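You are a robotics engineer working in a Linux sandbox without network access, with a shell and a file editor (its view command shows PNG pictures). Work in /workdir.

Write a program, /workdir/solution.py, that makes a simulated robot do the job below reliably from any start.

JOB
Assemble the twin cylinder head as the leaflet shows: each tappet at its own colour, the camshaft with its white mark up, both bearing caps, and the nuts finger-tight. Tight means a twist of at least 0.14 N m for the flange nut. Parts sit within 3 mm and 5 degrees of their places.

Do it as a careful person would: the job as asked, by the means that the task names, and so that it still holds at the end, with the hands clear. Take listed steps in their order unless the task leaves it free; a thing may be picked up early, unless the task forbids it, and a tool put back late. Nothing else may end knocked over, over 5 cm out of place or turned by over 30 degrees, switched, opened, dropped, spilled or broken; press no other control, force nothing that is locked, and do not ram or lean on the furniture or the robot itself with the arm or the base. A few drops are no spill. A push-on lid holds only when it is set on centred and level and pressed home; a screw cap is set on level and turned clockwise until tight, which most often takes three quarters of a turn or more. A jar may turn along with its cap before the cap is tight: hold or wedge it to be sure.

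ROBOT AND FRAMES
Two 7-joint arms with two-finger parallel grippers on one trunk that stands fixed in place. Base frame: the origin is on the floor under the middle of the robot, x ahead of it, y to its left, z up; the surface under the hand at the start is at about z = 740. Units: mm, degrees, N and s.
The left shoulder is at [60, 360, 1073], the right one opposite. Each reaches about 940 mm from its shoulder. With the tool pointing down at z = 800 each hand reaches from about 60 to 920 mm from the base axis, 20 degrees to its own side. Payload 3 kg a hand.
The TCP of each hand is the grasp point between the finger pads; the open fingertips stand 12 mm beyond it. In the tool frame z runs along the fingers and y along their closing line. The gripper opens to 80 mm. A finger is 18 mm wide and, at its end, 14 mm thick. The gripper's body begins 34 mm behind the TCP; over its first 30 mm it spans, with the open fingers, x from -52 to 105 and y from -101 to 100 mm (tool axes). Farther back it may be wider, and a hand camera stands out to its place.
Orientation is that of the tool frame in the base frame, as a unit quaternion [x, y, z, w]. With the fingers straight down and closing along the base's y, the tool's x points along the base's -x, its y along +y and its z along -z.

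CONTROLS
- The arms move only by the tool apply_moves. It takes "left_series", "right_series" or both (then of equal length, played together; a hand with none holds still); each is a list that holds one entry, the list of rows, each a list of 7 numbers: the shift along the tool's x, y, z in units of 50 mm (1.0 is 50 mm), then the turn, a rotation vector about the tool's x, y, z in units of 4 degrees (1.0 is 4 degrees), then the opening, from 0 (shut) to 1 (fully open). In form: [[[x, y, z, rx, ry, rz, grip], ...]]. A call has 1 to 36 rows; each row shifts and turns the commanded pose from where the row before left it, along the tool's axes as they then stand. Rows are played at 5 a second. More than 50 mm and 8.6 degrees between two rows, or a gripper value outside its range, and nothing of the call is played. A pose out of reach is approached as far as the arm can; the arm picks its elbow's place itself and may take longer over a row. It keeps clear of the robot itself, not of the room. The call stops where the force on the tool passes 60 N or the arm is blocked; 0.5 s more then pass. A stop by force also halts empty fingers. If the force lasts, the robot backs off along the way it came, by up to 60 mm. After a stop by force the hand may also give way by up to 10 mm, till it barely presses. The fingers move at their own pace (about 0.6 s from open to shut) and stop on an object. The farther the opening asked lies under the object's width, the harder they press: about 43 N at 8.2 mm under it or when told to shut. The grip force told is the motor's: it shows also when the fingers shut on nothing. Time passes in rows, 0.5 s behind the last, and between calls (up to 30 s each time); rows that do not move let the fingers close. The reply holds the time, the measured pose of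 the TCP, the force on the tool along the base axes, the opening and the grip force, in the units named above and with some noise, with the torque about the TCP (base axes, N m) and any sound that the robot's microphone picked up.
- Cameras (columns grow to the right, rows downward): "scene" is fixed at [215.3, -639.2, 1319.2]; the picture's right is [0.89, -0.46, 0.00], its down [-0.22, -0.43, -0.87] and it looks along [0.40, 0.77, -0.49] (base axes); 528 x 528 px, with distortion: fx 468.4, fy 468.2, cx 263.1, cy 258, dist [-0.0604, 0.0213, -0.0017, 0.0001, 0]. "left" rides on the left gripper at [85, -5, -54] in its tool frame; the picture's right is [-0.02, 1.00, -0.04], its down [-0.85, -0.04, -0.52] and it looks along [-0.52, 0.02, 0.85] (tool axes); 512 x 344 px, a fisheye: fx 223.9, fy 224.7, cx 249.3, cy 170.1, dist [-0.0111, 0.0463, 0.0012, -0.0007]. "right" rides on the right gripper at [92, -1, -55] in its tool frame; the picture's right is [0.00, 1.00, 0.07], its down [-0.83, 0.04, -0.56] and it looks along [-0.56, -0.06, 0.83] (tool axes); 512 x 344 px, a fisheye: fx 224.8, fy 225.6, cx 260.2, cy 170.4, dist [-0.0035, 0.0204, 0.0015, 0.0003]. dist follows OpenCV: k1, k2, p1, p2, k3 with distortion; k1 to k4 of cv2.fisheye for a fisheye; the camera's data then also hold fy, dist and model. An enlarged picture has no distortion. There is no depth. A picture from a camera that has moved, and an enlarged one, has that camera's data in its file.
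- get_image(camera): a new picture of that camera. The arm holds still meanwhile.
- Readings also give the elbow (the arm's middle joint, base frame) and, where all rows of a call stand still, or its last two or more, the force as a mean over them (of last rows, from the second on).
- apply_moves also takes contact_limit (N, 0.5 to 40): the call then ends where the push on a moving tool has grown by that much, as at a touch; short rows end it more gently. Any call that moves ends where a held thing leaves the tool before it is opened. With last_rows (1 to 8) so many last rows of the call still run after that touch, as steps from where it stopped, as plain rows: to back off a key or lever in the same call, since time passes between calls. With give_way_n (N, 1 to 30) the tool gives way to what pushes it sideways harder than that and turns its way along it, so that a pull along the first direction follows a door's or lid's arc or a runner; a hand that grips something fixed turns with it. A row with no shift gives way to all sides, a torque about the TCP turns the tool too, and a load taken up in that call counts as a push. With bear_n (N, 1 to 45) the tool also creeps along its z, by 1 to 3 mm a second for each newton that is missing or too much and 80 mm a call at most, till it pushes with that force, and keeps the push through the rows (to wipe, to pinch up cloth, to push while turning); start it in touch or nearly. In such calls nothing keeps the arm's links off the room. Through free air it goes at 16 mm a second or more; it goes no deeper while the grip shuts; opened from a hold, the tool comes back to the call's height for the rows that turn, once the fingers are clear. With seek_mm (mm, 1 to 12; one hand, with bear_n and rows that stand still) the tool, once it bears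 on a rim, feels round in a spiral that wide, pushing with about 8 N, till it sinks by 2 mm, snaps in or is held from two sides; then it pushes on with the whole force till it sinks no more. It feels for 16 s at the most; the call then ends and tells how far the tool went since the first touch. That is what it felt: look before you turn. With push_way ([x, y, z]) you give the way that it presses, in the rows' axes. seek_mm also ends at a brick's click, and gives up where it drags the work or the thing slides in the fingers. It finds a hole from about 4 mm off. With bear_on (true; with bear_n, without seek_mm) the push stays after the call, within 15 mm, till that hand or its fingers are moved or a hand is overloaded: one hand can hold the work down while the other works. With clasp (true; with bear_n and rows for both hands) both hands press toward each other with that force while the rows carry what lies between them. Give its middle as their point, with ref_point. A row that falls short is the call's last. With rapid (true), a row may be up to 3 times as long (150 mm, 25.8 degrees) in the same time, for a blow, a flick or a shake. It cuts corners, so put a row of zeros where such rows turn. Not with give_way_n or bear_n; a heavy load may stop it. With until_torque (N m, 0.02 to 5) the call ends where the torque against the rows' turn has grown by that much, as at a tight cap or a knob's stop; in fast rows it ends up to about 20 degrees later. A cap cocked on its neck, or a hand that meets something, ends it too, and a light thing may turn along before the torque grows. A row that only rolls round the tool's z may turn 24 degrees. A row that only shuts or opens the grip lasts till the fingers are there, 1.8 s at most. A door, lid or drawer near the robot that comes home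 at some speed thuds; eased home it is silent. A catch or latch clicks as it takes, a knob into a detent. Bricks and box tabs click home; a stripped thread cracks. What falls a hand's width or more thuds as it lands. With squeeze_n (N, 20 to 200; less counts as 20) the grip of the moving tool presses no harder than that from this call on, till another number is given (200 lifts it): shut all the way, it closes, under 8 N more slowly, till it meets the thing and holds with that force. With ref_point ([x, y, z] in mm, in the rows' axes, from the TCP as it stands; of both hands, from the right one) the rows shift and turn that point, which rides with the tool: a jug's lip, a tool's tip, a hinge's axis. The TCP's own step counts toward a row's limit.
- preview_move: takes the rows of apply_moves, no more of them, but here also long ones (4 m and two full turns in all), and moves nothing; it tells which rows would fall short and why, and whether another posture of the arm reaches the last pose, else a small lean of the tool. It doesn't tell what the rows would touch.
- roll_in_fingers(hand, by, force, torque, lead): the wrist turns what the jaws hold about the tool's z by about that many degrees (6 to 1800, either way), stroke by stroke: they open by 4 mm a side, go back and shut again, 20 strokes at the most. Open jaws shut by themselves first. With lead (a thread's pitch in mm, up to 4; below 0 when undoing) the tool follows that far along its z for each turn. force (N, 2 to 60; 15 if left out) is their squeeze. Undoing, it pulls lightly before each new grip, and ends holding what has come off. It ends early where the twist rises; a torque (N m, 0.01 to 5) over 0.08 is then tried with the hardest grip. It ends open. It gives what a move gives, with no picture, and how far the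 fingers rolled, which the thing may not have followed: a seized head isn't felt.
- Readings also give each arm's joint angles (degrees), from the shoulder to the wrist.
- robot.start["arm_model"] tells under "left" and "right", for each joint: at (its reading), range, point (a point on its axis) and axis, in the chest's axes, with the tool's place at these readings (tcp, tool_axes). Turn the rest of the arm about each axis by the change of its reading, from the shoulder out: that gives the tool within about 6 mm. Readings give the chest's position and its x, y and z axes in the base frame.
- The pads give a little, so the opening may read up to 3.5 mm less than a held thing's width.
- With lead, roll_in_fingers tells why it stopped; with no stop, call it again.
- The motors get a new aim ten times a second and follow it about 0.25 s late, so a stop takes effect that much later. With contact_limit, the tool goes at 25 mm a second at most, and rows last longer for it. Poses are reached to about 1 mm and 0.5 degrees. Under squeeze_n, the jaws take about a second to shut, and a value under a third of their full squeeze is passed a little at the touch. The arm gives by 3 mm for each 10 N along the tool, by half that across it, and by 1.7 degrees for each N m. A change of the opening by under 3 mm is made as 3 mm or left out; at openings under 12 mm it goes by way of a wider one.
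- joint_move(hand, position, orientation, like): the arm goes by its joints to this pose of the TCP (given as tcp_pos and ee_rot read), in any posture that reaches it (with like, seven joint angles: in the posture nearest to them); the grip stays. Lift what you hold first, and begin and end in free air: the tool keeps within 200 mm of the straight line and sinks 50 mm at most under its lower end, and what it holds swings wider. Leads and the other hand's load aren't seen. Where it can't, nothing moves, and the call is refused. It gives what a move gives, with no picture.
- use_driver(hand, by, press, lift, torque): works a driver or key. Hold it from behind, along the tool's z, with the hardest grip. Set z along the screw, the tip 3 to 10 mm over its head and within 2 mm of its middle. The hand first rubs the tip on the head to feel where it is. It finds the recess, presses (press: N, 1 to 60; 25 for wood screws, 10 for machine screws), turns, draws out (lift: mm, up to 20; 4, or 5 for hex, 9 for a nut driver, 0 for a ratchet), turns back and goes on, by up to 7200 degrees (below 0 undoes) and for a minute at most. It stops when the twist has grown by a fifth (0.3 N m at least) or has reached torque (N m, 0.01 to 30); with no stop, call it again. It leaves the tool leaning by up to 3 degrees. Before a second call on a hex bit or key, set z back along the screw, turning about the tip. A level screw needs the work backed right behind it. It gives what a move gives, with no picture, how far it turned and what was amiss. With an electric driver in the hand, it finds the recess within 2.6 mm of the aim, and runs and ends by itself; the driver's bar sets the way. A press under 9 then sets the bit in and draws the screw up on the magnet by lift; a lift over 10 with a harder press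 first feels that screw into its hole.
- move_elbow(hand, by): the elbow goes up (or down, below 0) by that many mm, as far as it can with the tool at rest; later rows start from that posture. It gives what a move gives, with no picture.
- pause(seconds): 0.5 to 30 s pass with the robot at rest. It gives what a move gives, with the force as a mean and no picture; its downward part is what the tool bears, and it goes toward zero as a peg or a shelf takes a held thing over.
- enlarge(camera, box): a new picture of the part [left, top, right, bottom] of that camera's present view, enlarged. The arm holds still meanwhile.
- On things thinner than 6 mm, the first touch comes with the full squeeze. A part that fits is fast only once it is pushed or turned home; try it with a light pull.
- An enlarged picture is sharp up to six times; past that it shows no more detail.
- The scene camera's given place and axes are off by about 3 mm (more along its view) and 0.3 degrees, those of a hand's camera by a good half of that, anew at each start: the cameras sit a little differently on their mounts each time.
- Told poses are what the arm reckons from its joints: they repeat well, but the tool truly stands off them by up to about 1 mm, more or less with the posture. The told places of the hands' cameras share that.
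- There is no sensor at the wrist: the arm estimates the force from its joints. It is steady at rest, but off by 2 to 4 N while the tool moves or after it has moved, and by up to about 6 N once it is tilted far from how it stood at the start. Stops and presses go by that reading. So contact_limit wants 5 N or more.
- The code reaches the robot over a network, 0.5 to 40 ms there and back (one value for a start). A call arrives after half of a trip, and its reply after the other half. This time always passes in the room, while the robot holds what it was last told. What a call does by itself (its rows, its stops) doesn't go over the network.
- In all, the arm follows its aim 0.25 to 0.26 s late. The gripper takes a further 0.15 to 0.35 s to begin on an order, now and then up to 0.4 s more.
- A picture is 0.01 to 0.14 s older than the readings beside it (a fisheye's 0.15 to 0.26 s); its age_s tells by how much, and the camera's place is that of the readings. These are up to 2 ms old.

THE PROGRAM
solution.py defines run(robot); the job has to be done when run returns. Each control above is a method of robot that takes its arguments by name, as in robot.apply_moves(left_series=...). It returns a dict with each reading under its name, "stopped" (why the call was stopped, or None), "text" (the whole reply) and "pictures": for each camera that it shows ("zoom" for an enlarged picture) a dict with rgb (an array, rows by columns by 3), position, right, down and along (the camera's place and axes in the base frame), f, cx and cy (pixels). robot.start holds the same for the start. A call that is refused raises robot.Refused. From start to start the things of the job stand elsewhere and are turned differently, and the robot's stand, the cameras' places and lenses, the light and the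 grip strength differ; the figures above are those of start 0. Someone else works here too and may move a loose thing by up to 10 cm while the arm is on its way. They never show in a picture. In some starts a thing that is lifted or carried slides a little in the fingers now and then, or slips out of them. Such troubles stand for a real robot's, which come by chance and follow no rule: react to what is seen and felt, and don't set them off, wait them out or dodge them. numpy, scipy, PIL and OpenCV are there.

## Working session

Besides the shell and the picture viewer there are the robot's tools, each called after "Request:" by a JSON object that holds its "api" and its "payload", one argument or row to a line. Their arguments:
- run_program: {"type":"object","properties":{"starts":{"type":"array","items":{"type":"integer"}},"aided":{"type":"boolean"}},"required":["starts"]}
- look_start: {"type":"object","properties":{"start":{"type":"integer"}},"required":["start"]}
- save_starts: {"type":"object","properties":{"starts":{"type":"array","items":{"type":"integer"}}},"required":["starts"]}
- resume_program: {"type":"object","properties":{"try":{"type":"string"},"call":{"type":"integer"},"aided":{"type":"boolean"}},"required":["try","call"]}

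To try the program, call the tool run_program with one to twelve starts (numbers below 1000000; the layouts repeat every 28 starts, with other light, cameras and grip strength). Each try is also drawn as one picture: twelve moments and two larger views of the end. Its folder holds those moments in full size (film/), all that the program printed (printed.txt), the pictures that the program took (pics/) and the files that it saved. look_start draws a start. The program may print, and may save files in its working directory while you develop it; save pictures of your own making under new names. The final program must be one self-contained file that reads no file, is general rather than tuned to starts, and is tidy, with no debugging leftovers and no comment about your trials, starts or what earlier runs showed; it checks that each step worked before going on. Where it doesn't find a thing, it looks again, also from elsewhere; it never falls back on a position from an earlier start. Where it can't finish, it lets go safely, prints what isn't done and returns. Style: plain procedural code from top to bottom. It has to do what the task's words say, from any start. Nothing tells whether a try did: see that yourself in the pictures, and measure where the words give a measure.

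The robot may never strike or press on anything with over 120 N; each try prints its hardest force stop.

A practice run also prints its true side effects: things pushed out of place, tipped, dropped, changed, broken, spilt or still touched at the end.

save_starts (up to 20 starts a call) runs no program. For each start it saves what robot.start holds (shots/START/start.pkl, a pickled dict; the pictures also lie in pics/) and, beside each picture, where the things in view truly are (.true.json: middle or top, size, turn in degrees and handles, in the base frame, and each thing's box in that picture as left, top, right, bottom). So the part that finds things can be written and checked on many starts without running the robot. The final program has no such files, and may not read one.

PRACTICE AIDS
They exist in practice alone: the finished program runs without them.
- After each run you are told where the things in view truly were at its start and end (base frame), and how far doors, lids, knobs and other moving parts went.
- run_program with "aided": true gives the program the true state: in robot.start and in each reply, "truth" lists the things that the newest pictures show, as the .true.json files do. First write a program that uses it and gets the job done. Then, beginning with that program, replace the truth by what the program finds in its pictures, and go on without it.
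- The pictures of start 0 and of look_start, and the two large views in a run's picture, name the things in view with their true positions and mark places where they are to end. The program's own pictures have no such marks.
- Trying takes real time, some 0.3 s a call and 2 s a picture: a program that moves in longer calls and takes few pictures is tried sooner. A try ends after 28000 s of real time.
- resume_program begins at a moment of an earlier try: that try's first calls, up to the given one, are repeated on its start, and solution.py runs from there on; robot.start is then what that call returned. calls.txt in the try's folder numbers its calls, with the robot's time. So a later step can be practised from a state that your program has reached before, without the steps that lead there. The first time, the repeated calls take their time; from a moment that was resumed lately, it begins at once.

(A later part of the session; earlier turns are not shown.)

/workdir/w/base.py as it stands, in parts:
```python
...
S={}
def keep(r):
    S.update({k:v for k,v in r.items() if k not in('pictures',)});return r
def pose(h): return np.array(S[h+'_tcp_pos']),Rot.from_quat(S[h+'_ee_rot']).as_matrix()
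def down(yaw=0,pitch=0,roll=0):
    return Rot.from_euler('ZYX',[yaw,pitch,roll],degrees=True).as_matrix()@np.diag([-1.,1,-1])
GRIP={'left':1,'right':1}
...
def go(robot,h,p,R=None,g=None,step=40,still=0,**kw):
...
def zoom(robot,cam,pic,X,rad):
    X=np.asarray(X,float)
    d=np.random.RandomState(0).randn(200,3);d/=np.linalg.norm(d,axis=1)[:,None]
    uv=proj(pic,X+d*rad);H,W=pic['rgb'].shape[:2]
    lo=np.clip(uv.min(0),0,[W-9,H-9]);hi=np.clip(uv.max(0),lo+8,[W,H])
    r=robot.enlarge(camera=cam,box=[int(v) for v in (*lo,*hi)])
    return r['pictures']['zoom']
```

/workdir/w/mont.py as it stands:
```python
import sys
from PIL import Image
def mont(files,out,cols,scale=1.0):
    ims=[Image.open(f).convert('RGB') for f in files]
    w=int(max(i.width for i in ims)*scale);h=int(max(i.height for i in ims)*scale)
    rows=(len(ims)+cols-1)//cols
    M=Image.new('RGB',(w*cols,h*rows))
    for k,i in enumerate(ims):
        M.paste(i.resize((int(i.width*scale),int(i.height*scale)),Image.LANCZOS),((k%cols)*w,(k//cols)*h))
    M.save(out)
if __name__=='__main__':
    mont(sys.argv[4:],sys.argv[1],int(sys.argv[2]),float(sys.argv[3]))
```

View /workdir/w/m.png

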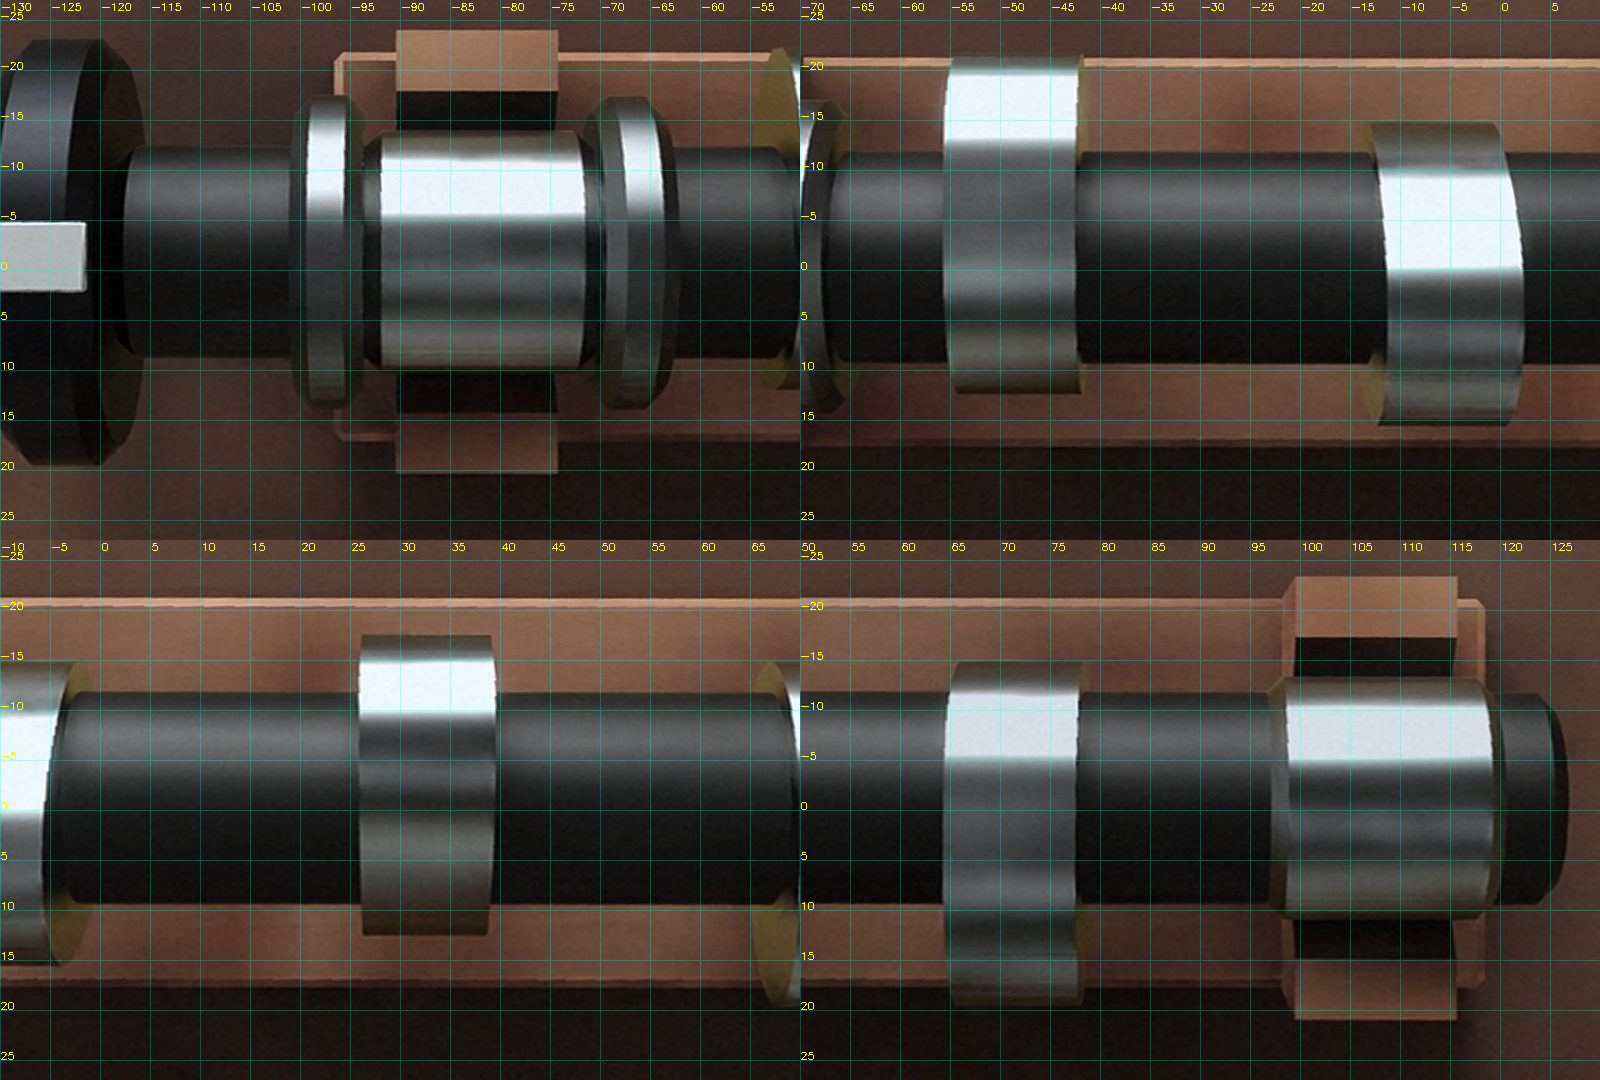

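```bash
cd /workdir; cat >> w/base.py <<'E'
def look(robot,h,X,rad):
    pic=robot.get_image(camera=h)['pictures'][h]
    return zoom(robot,h,pic,X,rad)
def fine(robot,h,p,R,g=None,n=4):
    for i in range(n):
        go(robot,h,p,R,g,still=2)
        q,Q=pose(h)
        if np.linalg.norm(q-p)<.25 and np.degrees(Rot.from_matrix(Q@R.T).magnitude())<.2:break
def grip(robot,h,g,**kw):
    GRIP[h]=g/80
    r=keep(robot.apply_moves(**{h+'_series':[[[0,0,0,0,0,0,g/80]]*3]},**kw))
    print('grip',g,S[h+'_finger_gap'],S[h+'_finger_force'],S[h+'_tcp_pos'],S[h+'_contact_force'],r['stopped'])
def extra(r,h):
    print('   >>',' | '.join(l for l in r['text'].split('\n') if not l.startswith(('chest','left' if h=='right' else 'right',h+'_elbow'))))
E
cat w/base.py > solution.py; cat >> solution.py <<'E'
HY=-79.25
H=np.array([690.8,133.,732]);RH=Rot.from_euler('z',HY,degrees=True).as_matrix();s=1.005
def hp(*v): return H+RH@np.array(v)*s
Z=np.array([0,0,1.])
def tr(robot,name):
    r=robot.get_image(camera='scene')
    print('TRUTH',[(t['name'],((np.array(t['centre'])-H)@RH).round(1).tolist(),t['yaw'],t['tilt']) for t in r['truth'] if name in t['name']])
def run(robot):
    keep(robot.start)
    T=robot.start['truth'];sc=robot.start['pictures']['scene']
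    go(robot,'right',[450,-400,1000],down())
    h='left'
    for k,t in enumerate(T[:4]):
        c=np.array(t['centre']);R=down(HY if k in(0,2) else HY+180)
        go(robot,h,[c[0],c[1],930],R,g=55)
        fine(robot,h,[c[0],c[1],800],R)
        fine(robot,h,[c[0],c[1],732+26+2],R)
        grip(robot,h,0)
        go(robot,h,[c[0],c[1],930],R)
        look(robot,h,pose(h)[0]-Z*14,28)
        b=hp(-60+40*k,0,91)
        go(robot,h,[b[0],b[1],930],R)
        fine(robot,h,b+Z*34,R)
        look(robot,h,b+Z*10,35)
        r=go(robot,h,b+Z*10,R,step=3,contact_limit=8);extra(r,h)
        zoom(robot,'scene',sc,b+Z*20,50)
        grip(robot,h,45)
        go(robot,h,[b[0],b[1],930],R)
    tr(robot,'tappet')
    R=down(HY+180);c=np.array([512,112,765.])+RH[:,0]*12.8
    go(robot,h,[c[0],c[1],930],R,g=50)
    fine(robot,h,c+Z*50,R);fine(robot,h,c+Z*2,R)
    grip(robot,h,0)
    go(robot,h,[c[0],c[1],930],R,step=20)
    look(robot,h,pose(h)[0]-RH[:,0]*50,45);tr(robot,'cam')
    b=hp(0,0,121)
    go(robot,h,[b[0],b[1],930],R,step=20)
    fine(robot,h,b+Z*25,R)
    zoom(robot,'scene',sc,b,130)
    r=go(robot,h,b-Z*5,R,step=3,contact_limit=12);extra(r,h)
    grip(robot,h,40);tr(robot,'cam')
    go(robot,h,[b[0],b[1],950],R)
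    go(robot,h,[450,400,1000],down())
    zoom(robot,'scene',sc,b,130);tr(robot,'cam')
    h='right'
    for t,x in zip(T[5:7],(-95,95)):
        c=np.array(t['centre']);R=down(t['yaw']-90)
        go(robot,h,[c[0],c[1],930],R,g=45)
        fine(robot,h,[c[0],c[1],790],R);fine(robot,h,[c[0],c[1],732+18+2],R)
        grip(robot,h,0)
        go(robot,h,[c[0],c[1],935],R)
        look(robot,h,pose(h)[0]-Z*10,42)
        R=down(HY+90);b=hp(x,0,121)
        go(robot,h,[b[0],b[1],935],R)
        fine(robot,h,b+Z*60,R)
        look(robot,h,pose(h)[0]-Z*20,45);zoom(robot,'scene',sc,b+Z*25,50)
        r=go(robot,h,b+Z*15,R,step=3,contact_limit=8);extra(r,h)
        zoom(robot,'scene',sc,b+Z*25,50)
        grip(robot,h,27)
        go(robot,h,[b[0],b[1],935],R)
    tr(robot,'cap')
    t=T[10]
    c=np.array(t['centre']);R=down((t['yaw']+30)%60-30)
    go(robot,h,[c[0],c[1],930],R,g=35)
    fine(robot,h,[c[0],c[1],780],R);fine(robot,h,[c[0],c[1],732+16],R)
    grip(robot,h,0)
    go(robot,h,[c[0],c[1],935],R)
    look(robot,h,pose(h)[0]-Z*10,20)
    R=down(HY+90);b=hp(95,-28,153)
    go(robot,h,[b[0],b[1],935],R)
    fine(robot,h,b+Z*21,R)
    look(robot,h,pose(h)[0]-Z*15,25);zoom(robot,'scene',sc,b+Z*5,30)
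    r=go(robot,h,b+Z*5,R,step=1,contact_limit=6);extra(r,h)
    look(robot,h,pose(h)[0]-Z*15,25);zoom(robot,'scene',sc,b+Z*5,30);tr(robot,'nut')
    for i in range(3):
        r=keep(robot.roll_in_fingers(hand=h,by=1800,lead=1.25,torque=.2));extra(r,h)
        zoom(robot,'scene',sc,b+Z*5,30);tr(robot,'nut')
        if r['stopped']:break
E
```

```text
(no output)
```

Request:
{"api": "run_program", "payload": {
  "starts": [1],
  "aided": true
}}

```text
start 1: the program ran to its end; ended at 394 s after 212 calls; force stops 0; side effects: the hand isn't clear of ch cap1; picture: runs/008_start1/film.png
truly, at the start (base frame, mm): red tappet middle [436.0, 366.0, 745.0], turned 84.0 degrees; yellow tappet middle [673.0, 397.0, 745.0], turned -89.0 degrees; green tappet middle [400.0, 323.0, 745.0], turned -118.0 degrees; blue tappet middle [545.0, 350.0, 745.0], turned 39.0 degrees; camshaft middle [512.0, 112.0, 765.0], turned -79.0 degrees; bearing cap middle [792.0, -85.0, 741.0], turned 174.0 degrees; bearing cap middle [783.0, -209.0, 741.0], turned 175.0 degrees; flange nut middle [612.0, -113.0, 739.0], turned 25.0 degrees; flange nut middle [640.0, -161.0, 739.0], turned -3.0 degrees; flange nut middle [625.0, -81.0, 739.0], turned 162.0 degrees; flange nut middle [687.0, -242.0, 739.0], turned -168.0 degrees
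truly, at the end (base frame, mm): red tappet middle [680.0, 192.0, 823.0], turned 85.0 degrees; yellow tappet middle [673.0, 397.0, 745.0], turned -89.0 degrees; green tappet middle [695.0, 113.0, 823.0], turned -121.0 degrees; blue tappet middle [703.0, 74.0, 823.0], turned 39.0 degrees; camshaft middle [689.0, 146.0, 850.0], turned -79.0 degrees; bearing cap middle [825.0, 214.0, 742.0], turned -105.0 degrees; bearing cap middle [709.0, 40.0, 859.0], turned 101.0 degrees; flange nut middle [612.0, -113.0, 739.0], turned 25.0 degrees; flange nut middle [640.0, -161.0, 739.0], turned -3.0 degrees; flange nut middle [625.0, -81.0, 739.0], turned 162.0 degrees; flange nut middle [682.0, 34.0, 875.0], turned -131.0 degrees; leaflet middle [973.0, 193.0, 871.0], turned -83.0 degrees
os: [681.2, 34.3, 898.1] | right_ee_rot: [-0.095, 0.995, 0.0, 0.0] | right_contact_force: [0.6, 0.1, -0.1] | right_wrist_torque: [-0.06, 0.24, 0.16] | right_finger_gap: 13.9 | right_finger_force: 59.9 | right_joint angles: [33.0, 44.2, -0.8, 78.3, 0.7, 57.5, 21.2] | right joints allow a turn about the tool's z of: [110.0, -250.0] | stopped in row 13 (right hand): the force on the tool changed by as much as was asked; the commanded pose now lies on the row's line, as far along as the tool got
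TRUTH [('flange nut', [227.0, -123.3, 7.0], 25.0, 0), ('flange nut', [279.4, -104.7, 7.0], -3.0, 0), ('flange nut', [198.0, -104.6, 7.0], 162.0, 0), ('flange nut', [95.8, -26.1, 157.0], -170.0, 0)]
   >> time_s: 290.1 | right_tcp_pos: [682.1, 35.1, 895.3] | right_ee_rot: [0.645, 0.764, 0.003, -0.006] | right_contact_force: [-0.9, 0.6, -0.2] | right_mean force: [-0.95, 0.54, -0.11] | right_wrist_torque: [-0.13, 0.13, -0.01] | right_finger_gap: 23.9 | right_finger_force: 0.0 | right_joint angles: [40.6, 45.2, -11.4, 77.9, 10.4, 57.7, 107.4] | fingers rolled: 990.0 | strokes: 7
TRUTH [('flange nut', [227.0, -123.3, 7.0], 25.0, 0), ('flange nut', [279.4, -104.7, 7.0], -3.0, 0), ('flange nut', [198.0, -104.6, 7.0], 162.0, 0), ('flange nut', [95.6, -27.1, 147.0], -77.0, 0)]
   >> time_s: 351.4 | right_tcp_pos: [682.1, 34.2, 891.7] | right_ee_rot: [0.656, 0.755, 0.004, -0.002] | right_contact_force: [-1.3, -0.7, -0.3] | right_mean force: [-1.13, -0.64, -0.53] | right_wrist_torque: [0.1, -0.12, -0.29] | right_finger_gap: 23.4 | right_finger_force: 0.1 | right_joint angles: [40.5, 45.3, -11.1, 78.4, 9.9, 56.9, 109.3] | fingers rolled: 900.0 | strokes: 6
TRUTH [('flange nut', [227.0, -123.3, 7.0], 25.0, 0), ('flange nut', [279.4, -104.7, 7.0], -3.0, 0), ('flange nut', [198.0, -104.6, 7.0], 162.0, 0), ('flange nut', [95.6, -27.1, 144.0], 128.0, 0)]
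   >> time_s: 394.2 | right_tcp_pos: [682.0, 34.3, 891.2] | right_ee_rot: [-0.625, 0.781, 0.007, 0.009] | right_contact_force: [1.6, -1.6, -0.5] | right_mean force: [1.68, -1.46, -0.53] | right_wrist_torque: [0.1, 0.31, -0.07] | right_finger_gap: 21.3 | right_finger_force: 0.1 | right_joint angles: [19.5, 45.8, 17.1, 79.1, -13.5, 56.2, -38.2] | fingers rolled: 234.0 | strokes: 5 | stopped: the twist at the wrist rose to the torque asked for
TRUTH [('flange nut', [227.0, -123.3, 7.0], 25.0, 0), ('flange nut', [279.4, -104.7, 7.0], -3.0, 0), ('flange nut', [198.0, -104.6, 7.0], 162.0, 0), ('flange nut', [95.6, -27.1, 143.0], -131.0, 0)]
```

```bash
cd /workdir; cut -c1-175 runs/008_start1/printed.txt | sed 's/stop None//; s/  */ /g' | sed -n '1,62p'; echo ...; grep -n -E "TRUTH|grip" runs/008_start1/printed.txt | cut -c1-250 | head -24;  python3 w/mont.py w/m.png 7 0.52 runs/008_start1/pics/*zoom.png
```

```text
t=1.9 right to [ 450. -400. 1000.] err [-0.1 0.2 -0.5] rot [ 0.23 -0.11 0. ] F [2.2, 0.5, 0.7] gap 79.9 0.0 
t=4.4 left to [436. 366. 930.] err [0. 0.3 0.1] rot [-0.16 -0.02 -0.04] F [-0.3, -0.8, 1.3] gap 55.0 0.0 
t=6.2 left to [436. 366. 800.] err [-0.6 0.2 0.1] rot [0.31 0.19 0.12] F [0.0, 0.0, 0.2] gap 55.0 0.1 
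t=7.3 left to [436. 366. 800.] err [ 0.5 0.4 -0.2] rot [-0.31 -0.19 0.12] F [-0.8, 0.2, 0.3] gap 55.0 0.0 
t=8.4 left to [436. 366. 800.] err [ 0.2 -0.8 0.1] rot [ 0.16 0.02 -0.2 ] F [-0.7, 0.2, 0.3] gap 55.0 0.0 
t=9.5 left to [436. 366. 800.] err [-0.4 0.6 0.3] rot [ 0.16 0.02 -0.2 ] F [-0.9, -0.2, 0.4] gap 55.0 0.1 
t=10.8 left to [436. 366. 760.] err [-0.2 -0.7 -0.4] rot [0.07 0.09 0.28] F [-0.9, -0.4, -0.1] gap 55.0 0.1 
t=11.9 left to [436. 366. 760.] err [0.3 0.4 0.7] rot [-0.43 0.2 -0.2 ] F [-0.7, -0.9, -0.9] gap 55.0 0.1 
t=13.0 left to [436. 366. 760.] err [ 0.2 -0.5 -0.3] rot [0.16 0.02 0.28] F [-0.7, -1.2, -0.8] gap 55.0 0.2 
t=14.1 left to [436. 366. 760.] err [-0.2 -0.6 -0.2] rot [ 0.03 -0.32 -0.2 ] F [0.1, -1.4, -0.6] gap 55.0 0.0 
grip 0 28.3 60.0 [435.8, 365.4, 759.8] [0.1, -1.3, -0.5] None
t=17.2 left to [436. 366. 930.] err [-0.5 1.4 -0.2] rot [ 0.16 0.02 -0.04] F [-0.2, -0.5, -2.0] gap 28.3 59.5 
t=19.3 left to [679.6 192.2 930. ] err [ 0.4 -0.5 0.8] rot [ 0. 0. -0.04] F [-0.4, -0.6, -0.8] gap 28.3 60.0 
t=20.6 left to [679.6 192.2 857.5] err [ 0.3 -0.3 -0.4] rot [-0.25 0.06 -0.04] F [0.3, -0.2, -0.9] gap 28.3 59.7 
t=21.7 left to [679.6 192.2 857.5] err [0.2 0.8 0.6] rot [ 0.32 0.03 -0.04] F [0.2, -0.3, -0.7] gap 28.3 59.6 
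t=22.8 left to [679.6 192.2 857.5] err [ 0.2 -0.2 0.3] rot [-0.25 0.06 -0.04] F [0.2, 0.0, -0.8] gap 28.3 60.3 
t=23.9 left to [679.6 192.2 857.5] err [-0.1 -0.2 -0.9] rot [-0.25 0.06 -0.04] F [0.0, 0.4, -0.3] gap 28.3 59.7 
t=26.4 left to [679.6 192.2 833.5] err [ 0.4 -0.6 4.7] rot [ 0.25 -0.06 0.45] F [1.6, 0.3, 0.2] gap 28.3 60.3 stop stopped in row 8 (left hand): the force on the tool change
 >> time_s: 26.4 | left_tcp_pos: [680.0, 191.6, 838.2] | left_ee_rot: [0.635, 0.773, 0.002, -0.001] | left_contact_force: [1.6, 0.3, 0.2] | left_wrist_torque: [-0.04, 0.03, 
grip 45 45.4 0.0 [678.8, 191.6, 838.2] [1.0, 0.2, -0.1] None
t=28.8 left to [679.6 192.2 930. ] err [ 0.3 0.4 -0.2] rot [ 0.25 -0.06 -0.04] F [0.1, -1.7, -2.2] gap 45.4 0.1 
t=34.8 left to [673. 397. 930.] err [ 0.4 -12.8 -1.1] rot [-0.41 0.04 11.42] F [-0.3, -0.2, -0.3] gap 55.3 0.1 
t=36.2 left to [673. 397. 800.] err [ 0.4 -11.4 127.1] rot [-0.41 0.04 11.42] F [0.2, -1.1, -0.4] gap 55.3 0.0 
t=37.0 left to [673. 397. 800.] err [-1.000e-01 -1.160e+01 1.213e+02] rot [-0.4 -0.12 10.85] F [-0.2, -0.5, -0.4] gap 55.3 0.1 
t=37.7 left to [673. 397. 800.] err [ -0.3 -11.8 120.2] rot [-0.4 -0.12 11.01] F [0.1, -0.6, -0.6] gap 55.3 0.1 
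t=38.4 left to [673. 397. 800.] err [ -0.7 -11.7 118.6] rot [-0.41 0.04 10.85] F [0.1, 0.4, -1.1] gap 55.3 0.1 
t=39.6 left to [673. 397. 760.] err [ -2.8 -10. 139.1] rot [ 0.27 -0.22 10.85] F [0.2, 0.1, 0.1] gap 55.3 0.1 
t=40.3 left to [673. 397. 760.] err [ -2.9 -10.3 136.3] rot [ 0.27 -0.22 10.85] F [-0.6, 0.6, -0.1] gap 55.3 0.0 
t=41.1 left to [673. 397. 760.] err [ -2.6 -9.8 134.2] rot [ 0.27 -0.22 10.85] F [-0.9, 0.6, -0.3] gap 55.3 0.0 
t=41.9 left to [673. 397. 760.] err [ -2.7 -9.2 133.1] rot [ 0.27 -0.22 10.85] F [-0.7, 0.8, 0.0] gap 55.3 0.1 
grip 0 0.0 45.0 [670.4, 387.8, 893.1] [-0.4, 0.9, -0.1] None
t=44.1 left to [673. 397. 930.] err [ -2.6 -9.2 -36.9] rot [ 0.27 -0.22 10.85] F [-0.4, 0.8, 0.0] gap 0.0 45.8 
t=45.8 left to [687.1 152.7 930. ] err [ 0.7 -0.2 0.8] rot [ 0.18 -0.15 0.45] F [0.1, -0.1, -0.6] gap 0.0 45.1 
t=47.1 left to [687.1 152.7 857.5] err [-0.3 0.1 -0.3] rot [-0.25 0.06 -0.2 ] F [0.9, -1.0, -0.9] gap 0.0 45.5 
t=48.2 left to [687.1 152.7 857.5] err [-0.3 -0. -0.3] rot [ 0.09 -0.07 -0.2 ] F [0.5, -1.5, -0.9] gap 0.0 45.4 
t=49.4 left to [687.1 152.7 857.5] err [ 0.4 -0.1 -0.1] rot [ 0.09 -0.07 -0.2 ] F [0.5, -1.5, -1.1] gap 0.0 44.8 
t=50.5 left to [687.1 152.7 857.5] err [ 0.4 -0. 0. ] rot [-0.25 0.06 0.28] F [0.3, -1.3, -1.0] gap 0.0 45.4 
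t=53.1 left to [687.1 152.7 833.5] err [ 0.5 -0.1 4. ] rot [ 0.25 -0.06 0.28] F [0.4, -1.7, -0.7] gap 0.0 45.2 stop stopped in row 9 (left hand): the force on the tool chang
 >> time_s: 53.1 | left_tcp_pos: [687.6, 152.6, 837.5] | left_ee_rot: [0.772, -0.636, -0.001, -0.002] | left_contact_force: [0.4, -1.7, -0.7] | left_wrist_torque: [0.04, -0.
grip 45 45.1 0.2 [687.0, 152.8, 837.3] [-0.2, -0.7, -1.2] None
t=55.7 left to [687.1 152.7 930. ] err [-0.2 0.3 0. ] rot [0.15 0.18 0.12] F [0.4, 0.5, -0.9] gap 45.1 0.1 
t=60.8 left to [400. 323. 930.] err [1.3 1.1 0.2] rot [-0.18 0.15 -0.04] F [-0.3, -1.7, -1.0] gap 55.2 0.0 
t=62.5 left to [400. 323. 800.] err [-0.2 -0.4 -0.5] rot [-0.16 -0.02 -0.2 ] F [-0.5, -1.0, -0.9] gap 55.2 0.0 
t=63.6 left to [400. 323. 800.] err [-0.4 0. 0.4] rot [ 0.26 -0.22 -0.2 ] F [-0.6, -1.0, -0.3] gap 55.2 0.0 
t=64.8 left to [400. 323. 800.] err [ 0.6 -0.2 -0.5] rot [-0.16 -0.02 0.37] F [-0.7, -1.6, -0.3] gap 55.2 0.0 
t=65.9 left to [400. 323. 800.] err [-0.2 0.1 0.5] rot [-0.07 -0.09 -0.2 ] F [-0.5, -1.4, -0.9] gap 55.2 0.1 
t=67.2 left to [400. 323. 760.] err [-0.2 0.1 -0.2] rot [-0.07 -0.09 -0.2 ] F [-0.3, -0.2, 0.3] gap 55.2 0.0 
t=68.3 left to [400. 323. 760.] err [-0.1 0. -0.1] rot [0.03 0.57 0.37] F [-0.4, 0.1, 0.1] gap 55.2 0.1 
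t=69.4 left to [400. 323. 760.] err [ 0. 0.1 -0.1] rot [ 0.34 -0.13 -0.2 ] F [0.1, 0.4, 0.3] gap 55.2 0.0 
t=70.5 left to [400. 323. 760.] err [ 0. 0.2 -0.1] rot [-0.16 -0.02 -0.2 ] F [-0.1, 0.5, 0.2] gap 55.2 0.1 
grip 0 28.1 60.3 [400.0, 323.1, 759.9] [-0.3, 0.8, 0.2] None
t=74.0 left to [400. 323. 930.] err [-0.3 0.5 -0.5] rot [-0.09 0.07 0.12] F [0.2, -0.2, -2.0] gap 28.1 59.6 
t=76.6 left to [694.5 113.3 930. ] err [-0.1 -1.4 1.4] rot [ 0.26 -0.22 -0.36] F [-0.6, -0.1, -0.6] gap 28.1 59.7 
t=77.9 left to [694.5 113.3 857.5] err [-0.5 -0.4 -0.7] rot [-0.09 0.07 0.12] F [-0.5, -1.3, -0.3] gap 28.1 60.0 
t=79.0 left to [694.5 113.3 857.5] err [0.4 0.5 0.5] rot [-0.09 0.07 0.12] F [-0.9, -1.2, -0.6] gap 28.1 59.9 
t=80.1 left to [694.5 113.3 857.5] err [ 0.3 -0.6 0.4] rot [-0.09 0.07 0.12] F [-0.6, -0.9, -0.7] gap 28.1 59.7 
t=81.2 left to [694.5 113.3 857.5] err [-0.5 0.5 -0.9] rot [-0.09 0.07 0.12] F [-0.3, -0.5, -0.4] gap 28.1 60.1 
t=83.6 left to [694.5 113.3 833.5] err [0.9 0. 4.7] rot [ 0.32 0.03 -0.36] F [-1.0, 0.2, 0.9] gap 28.1 59.4 stop stopped in row 8 (left hand): the force on the tool changed 
 >> time_s: 83.6 | left_tcp_pos: [695.4, 113.3, 838.2] | left_ee_rot: [0.64, 0.768, 0.002, -0.002] | left_contact_force: [-1.0, 0.2, 0.9] | left_wrist_torque: [-0.21, 0.02, 
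grip 45 45.2 0.0 [695.3, 113.3, 838.2] [-0.8, 0.1, 0.6] None
t=86.1 left to [694.5 113.3 930. ] err [-0.1 0.2 0.1] rot [-0.13 -0.34 0.12] F [1.0, 0.6, -1.1] gap 45.2 0.0 
t=91.3 left to [545. 350. 930.] err [ 0.1 0.1 -0.5] rot [-0.16 -0.02 -0.2 ] F [0.0, -0.5, -0.5] gap 55.2 0.0 
...
11:grip 0 28.3 60.0 [435.8, 365.4, 759.8] [0.1, -1.3, -0.5] None
20:grip 45 45.4 0.0 [678.8, 191.6, 838.2] [1.0, 0.2, -0.1] None
31:grip 0 0.0 45.0 [670.4, 387.8, 893.1] [-0.4, 0.9, -0.1] None
40:grip 45 45.1 0.2 [687.0, 152.8, 837.3] [-0.2, -0.7, -1.2] None
51:grip 0 28.1 60.3 [400.0, 323.1, 759.9] [-0.3, 0.8, 0.2] None
60:grip 45 45.2 0.0 [695.3, 113.3, 838.2] [-0.8, 0.1, 0.6] None
71:grip 0 28.4 59.8 [545.5, 349.7, 760.1] [0.5, -0.5, -0.5] None
80:grip 45 45.4 0.0 [701.5, 73.5, 838.0] [0.9, -1.4, -0.4] None
82:TRUTH [('red tappet', [-60.0, 0.4, 91.0], 85.0, 0), ('yellow tappet', [-262.7, 31.8, 13.0], -89.0, 0), ('green tappet', [20.4, 0.4, 91.0], -119.0, 0), ('blue tappet', [60.2, 1.0, 91.0], 39.0, 0)]
92:grip 0 20.2 59.8 [514.4, 99.9, 767.1] [-0.3, -1.1, 0.7] None
94:TRUTH [('camshaft', [-11.7, -179.8, 195.0], -80.0, 1)]
102:grip 40 40.2 0.1 [691.2, 133.1, 852.1] [0.7, 0.0, 0.3] None
103:TRUTH [('camshaft', [-13.1, 0.7, 118.0], -79.0, 0)]
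106:TRUTH [('camshaft', [-13.1, 0.7, 118.0], -79.0, 0)]
116:grip 0 19.5 60.1 [792.3, -85.8, 751.2] [-0.5, -0.2, -0.9] None
125:grip 27 27.4 0.0 [690.0, 142.5, 914.6] [0.1, 0.4, -0.6] None
136:grip 0 19.5 60.6 [783.3, -209.0, 751.8] [0.1, 0.5, 0.1] None
145:grip 27 27.4 0.1 [709.2, 39.3, 875.0] [1.6, -0.4, 0.3] None
147:TRUTH [('bearing cap', [-54.5, 147.0, 10.0], -105.0, 90), ('bearing cap', [94.8, 0.5, 127.0], 101.0, 0)]
157:grip 0 13.9 59.4 [686.5, -242.1, 748.1] [0.3, -0.6, -0.8] None
166:TRUTH [('flange nut', [227.0, -123.3, 7.0], 25.0, 0), ('flange nut', [279.4, -104.7, 7.0], -3.0, 0), ('flange nut', [198.0, -104.6, 7.0], 162.0, 0), ('flange nut', [95.8, -26.1, 157.0], -170.0, 0)]
168:TRUTH [('flange nut', [227.0, -123.3, 7.0], 25.0, 0), ('flange nut', [279.4, -104.7, 7.0], -3.0, 0), ('flange nut', [198.0, -104.6, 7.0], 162.0, 0), ('flange nut', [95.6, -27.1, 147.0], -77.0, 0)]
170:TRUTH [('flange nut', [227.0, -123.3, 7.0], 25.0, 0), ('flange nut', [279.4, -104.7, 7.0], -3.0, 0), ('flange nut', [198.0, -104.6, 7.0], 162.0, 0), ('flange nut', [95.6, -27.1, 144.0], 128.0, 0)]
172:TRUTH [('flange nut', [227.0, -123.3, 7.0], 25.0, 0), ('flange nut', [279.4, -104.7, 7.0], -3.0, 0), ('flange nut', [198.0, -104.6, 7.0], 162.0, 0), ('flange nut', [95.6, -27.1, 143.0], -131.0, 0)]
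```

View /workdir/w/m.png

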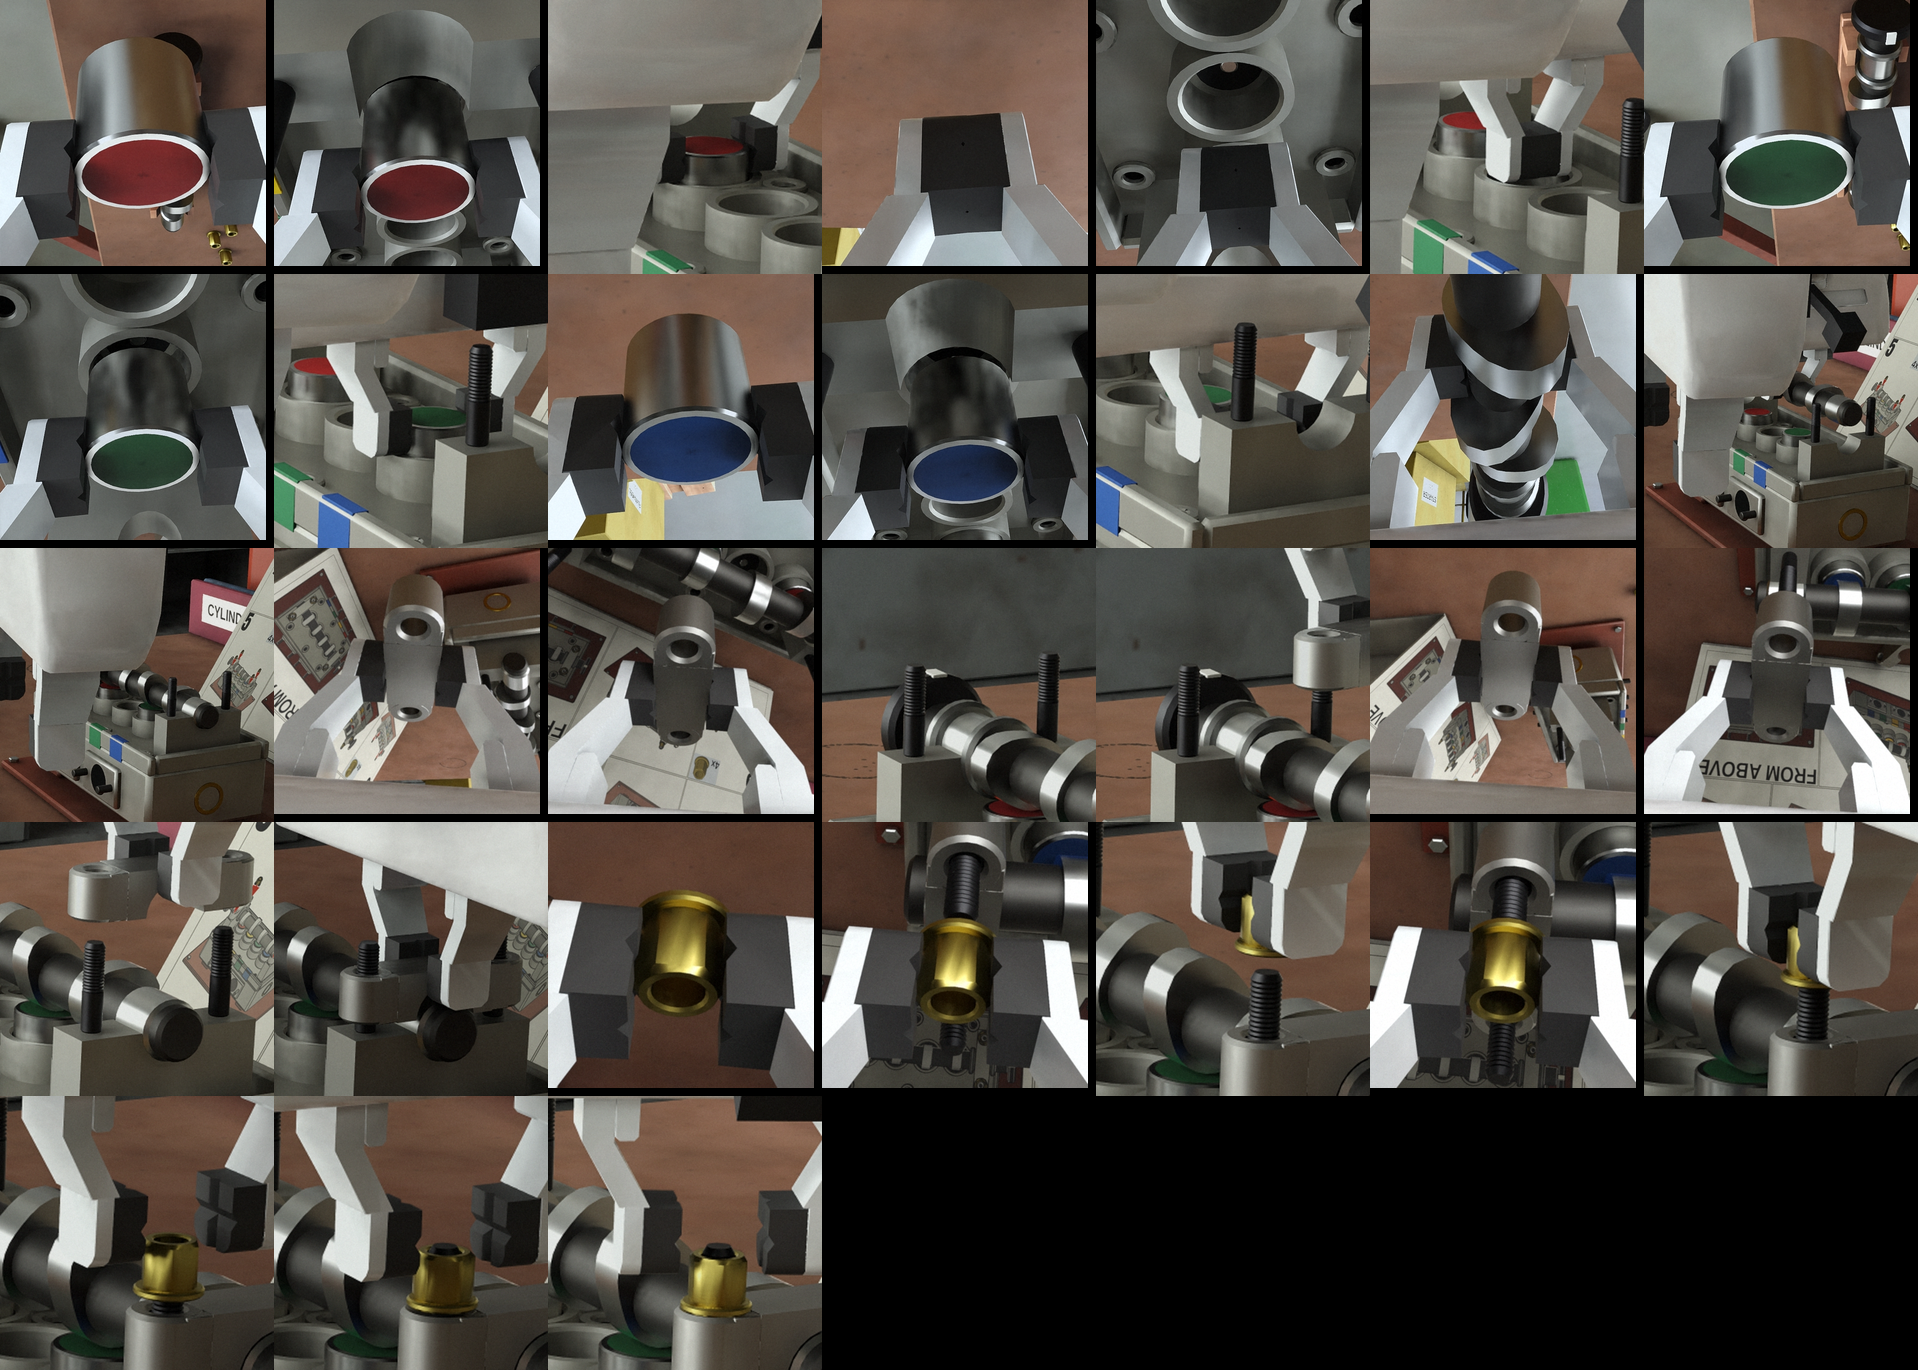

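```bash
cd /workdir; tail -8 runs/008_start1/calls.txt | cut -c1-200; cat w/base.py > solution.py; cat >> solution.py <<'E'
def run(robot):
    keep(robot.start);h='right'
    def nut():
        print([(t['centre'],t['yaw']) for t in robot.get_image(camera='scene')['truth'] if 'nut' in t['name'] and t['centre'][2]>800])
    for tq in (.1,.2,.3,.5,.8,1.2,2):
        r=keep(robot.roll_in_fingers(hand=h,by=180,lead=1.25,torque=tq));print(tq,S['time_s'],r['stopped'],r['text'].split('\n')[-4:],[k for k in r if not k.startswith(('left','right'))]);nut()
    h='left'
    p0,R0=pose(h);c=p0.copy()
    def mv(d,n,still,tag=''):
        nonlocal c
        d=np.array(d,float)
        rows=[[*map(float,R0.T@d/n/50),0,0,0,.5]]*n+[[0,0,0,0,0,0,.5]]*still
        r=keep(robot.apply_moves(left_series=[rows]));c=c+d
        p,R=pose(h)
        print(d,n,still,'err',(p-c).round(1),np.degrees(Rot.from_matrix(R@R0.T).as_rotvec()).round(2),S['left_joint angles'])
    for i in range(3):
        mv([40,0,0],1,2);mv([-40,0,0],1,2)
    mv([0,0,0],1,10);mv([0,0,0],1,10)
    for i in range(8): mv([.2,0,0],1,2)
    for i in range(4): mv([0,0,-1],1,2)
    for i in range(4): mv([0,0,-10],10,2)
    for i in range(3): mv([0,0,-10],1,0)
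    for rows in ([[-12,0,0,0,0,0,1]],[[0,0,0,0,0,40,1]],[[0,0,0,0,0,-50,1]],[[-2,0,0,0,0,0,1]],[[-8.6,0,0,0,0,0,1]]):
        r=robot.preview_move(left_series=[rows]);print(r)
    r=robot.apply_moves(left_series=[[[-1,0,0,0,0,0,1]]*9]);print(r['stopped'],r['text'].split('\n')[-3:])
E
```

```text
205 290.1 s enlarge
206 290.1 s get_image
207 351.4 s roll_in_fingers
208 351.4 s enlarge
209 351.4 s get_image
210 394.2 s roll_in_fingers
211 394.2 s enlarge
212 394.3 s get_image
```

Request:
{"api": "resume_program", "payload": {
  "try": "runs/008_start1",
  "call": 212,
  "aided": true
}}

```text
start 1: the program ran to its end; ended at 602 s after 47 calls; force stops 0; side effects: the hand isn't clear of ch cam; picture: runs/009_start1/film.png
truly, at the start (base frame, mm): red tappet middle [436.0, 366.0, 745.0], turned 84.0 degrees; yellow tappet middle [673.0, 397.0, 745.0], turned -89.0 degrees; green tappet middle [400.0, 323.0, 745.0], turned -118.0 degrees; blue tappet middle [545.0, 350.0, 745.0], turned 39.0 degrees; camshaft middle [512.0, 112.0, 765.0], turned -79.0 degrees; bearing cap middle [792.0, -85.0, 741.0], turned 174.0 degrees; bearing cap middle [783.0, -209.0, 741.0], turned 175.0 degrees; flange nut middle [612.0, -113.0, 739.0], turned 25.0 degrees; flange nut middle [640.0, -161.0, 739.0], turned -3.0 degrees; flange nut middle [625.0, -81.0, 739.0], turned 162.0 degrees; flange nut middle [687.0, -242.0, 739.0], turned -168.0 degrees
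truly, at the end (base frame, mm): red tappet middle [680.0, 192.0, 823.0], turned 85.0 degrees; yellow tappet middle [673.0, 397.0, 745.0], turned -89.0 degrees; green tappet middle [695.0, 113.0, 823.0], turned -119.0 degrees; blue tappet middle [703.0, 74.0, 823.0], turned 39.0 degrees; camshaft middle [689.0, 146.0, 850.0], turned -79.0 degrees; bearing cap middle [730.0, 104.0, 820.0], turned -171.0 degrees; bearing cap middle [710.0, 39.0, 859.0], turned 101.0 degrees; flange nut middle [612.0, -113.0, 739.0], turned 25.0 degrees; flange nut middle [640.0, -161.0, 739.0], turned -3.0 degrees; flange nut middle [625.0, -81.0, 739.0], turned 162.0 degrees; flange nut middle [682.0, 34.0, 875.0], turned -40.0 degrees; leaflet middle [973.0, 193.0, 871.0], turned -83.0 degrees
3.0, 871.0], 'size': [440.0, 202.0, 278.0], 'yaw': -83.0, 'tilt': 0, 'foot_top_z': [732.0, 1010.0]}], 'pictures': {}}
{'stopped': None, 'text': 'left hand would fall short: row 1 (row 1: the arm is stretched; short by 20.0 mm and 0.0 degrees; no clear posture reaches the last pose from here; it does with the tool turned by [21.0, -21.0, 0.0] degrees about the base axes)', 'left hand would fall short': 'row 1 (row 1: the arm is stretched; short by 20.0 mm and 0.0 degrees; no clear posture reaches the last pose from here; it does with the tool turned by [21.0, -21.0, 0.0] degrees about the base axes)', 'truth': [{'name': 'red tappet', 'centre': [680.0, 192.0, 823.0], 'size': [30.0, 30.0, 26.0], 'yaw': 85.0, 'tilt': 0, 'foot_top_z': [810.0, 836.0]}, {'name': 'yellow tappet', 'centre': [673.0, 397.0, 745.0], 'size': [30.0, 30.0, 26.0], 'yaw': -89.0, 'tilt': 0, 'foot_top_z': [732.0, 758.0]}, {'name': 'green tappet', 'centre': [695.0, 113.0, 823.0], 'size': [30.0, 30.0, 26.0], 'yaw': -119.0, 'tilt': 0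, 'foot_top_z': [810.0, 836.0]}, {'name': 'blue tappet', 'centre': [703.0, 74.0, 823.0], 'size': [30.0, 30.0, 26.0], 'yaw': 39.0, 'tilt': 0, 'foot_top_z': [810.0, 836.0]}, {'name': 'camshaft', 'centre': [689.0, 146.0, 850.0], 'size': [251.0, 42.0, 42.0], 'yaw': -79.0, 'tilt': 0, 'foot_top_z': [829.0, 871.0]}, {'name': 'bearing cap', 'centre': [730.0, 104.0, 820.0], 'size': [20.0, 76.0, 18.0], 'yaw': -171.0, 'tilt': 90, 'foot_top_z': [810.0, 830.0]}, {'name': 'bearing cap', 'centre': [710.0, 39.0, 859.0], 'size': [20.0, 76.0, 18.0], 'yaw': 101.0, 'tilt': 0, 'foot_top_z': [850.0, 868.0]}, {'name': 'flange nut', 'centre': [612.0, -113.0, 739.0], 'size': [18.0, 18.0, 14.0], 'yaw': 25.0, 'tilt': 0, 'foot_top_z': [732.0, 746.0]}, {'name': 'flange nut', 'centre': [640.0, -161.0, 739.0], 'size': [18.0, 18.0, 14.0], 'yaw': -3.0, 'tilt': 0, 'foot_top_z': [732.0, 746.0]}, {'name': 'flange nut', 'centre': [625.0, -81.0, 739.0], 'size': [18.0, 18.0, 14.0], 'yaw': 162.0, 'tilt': 0, 'foot_top_z': [732.0, 746.0]}, {'name': 'flange nut', 'centre': [682.0, 34.0, 875.0], 'size': [18.0, 18.0, 14.0], 'yaw': -40.0, 'tilt': 0, 'foot_top_z': [868.0, 882.0]}, {'name': 'leaflet', 'centre': [973.0, 193.0, 871.0], 'size': [440.0, 202.0, 278.0], 'yaw': -83.0, 'tilt': 0, 'foot_top_z': [732.0, 1010.0]}], 'pictures': {}}
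None ["left joints allow a turn about the tool's z of: [200.0, -130.0]", 'chest position: [-0.0, 0.0, 1073.1]', 'chest axes: [[1.0, 0.0, 0.0], [0.0, 1.0, 0.0], [0.0, 0.0, 1.0]]']
```

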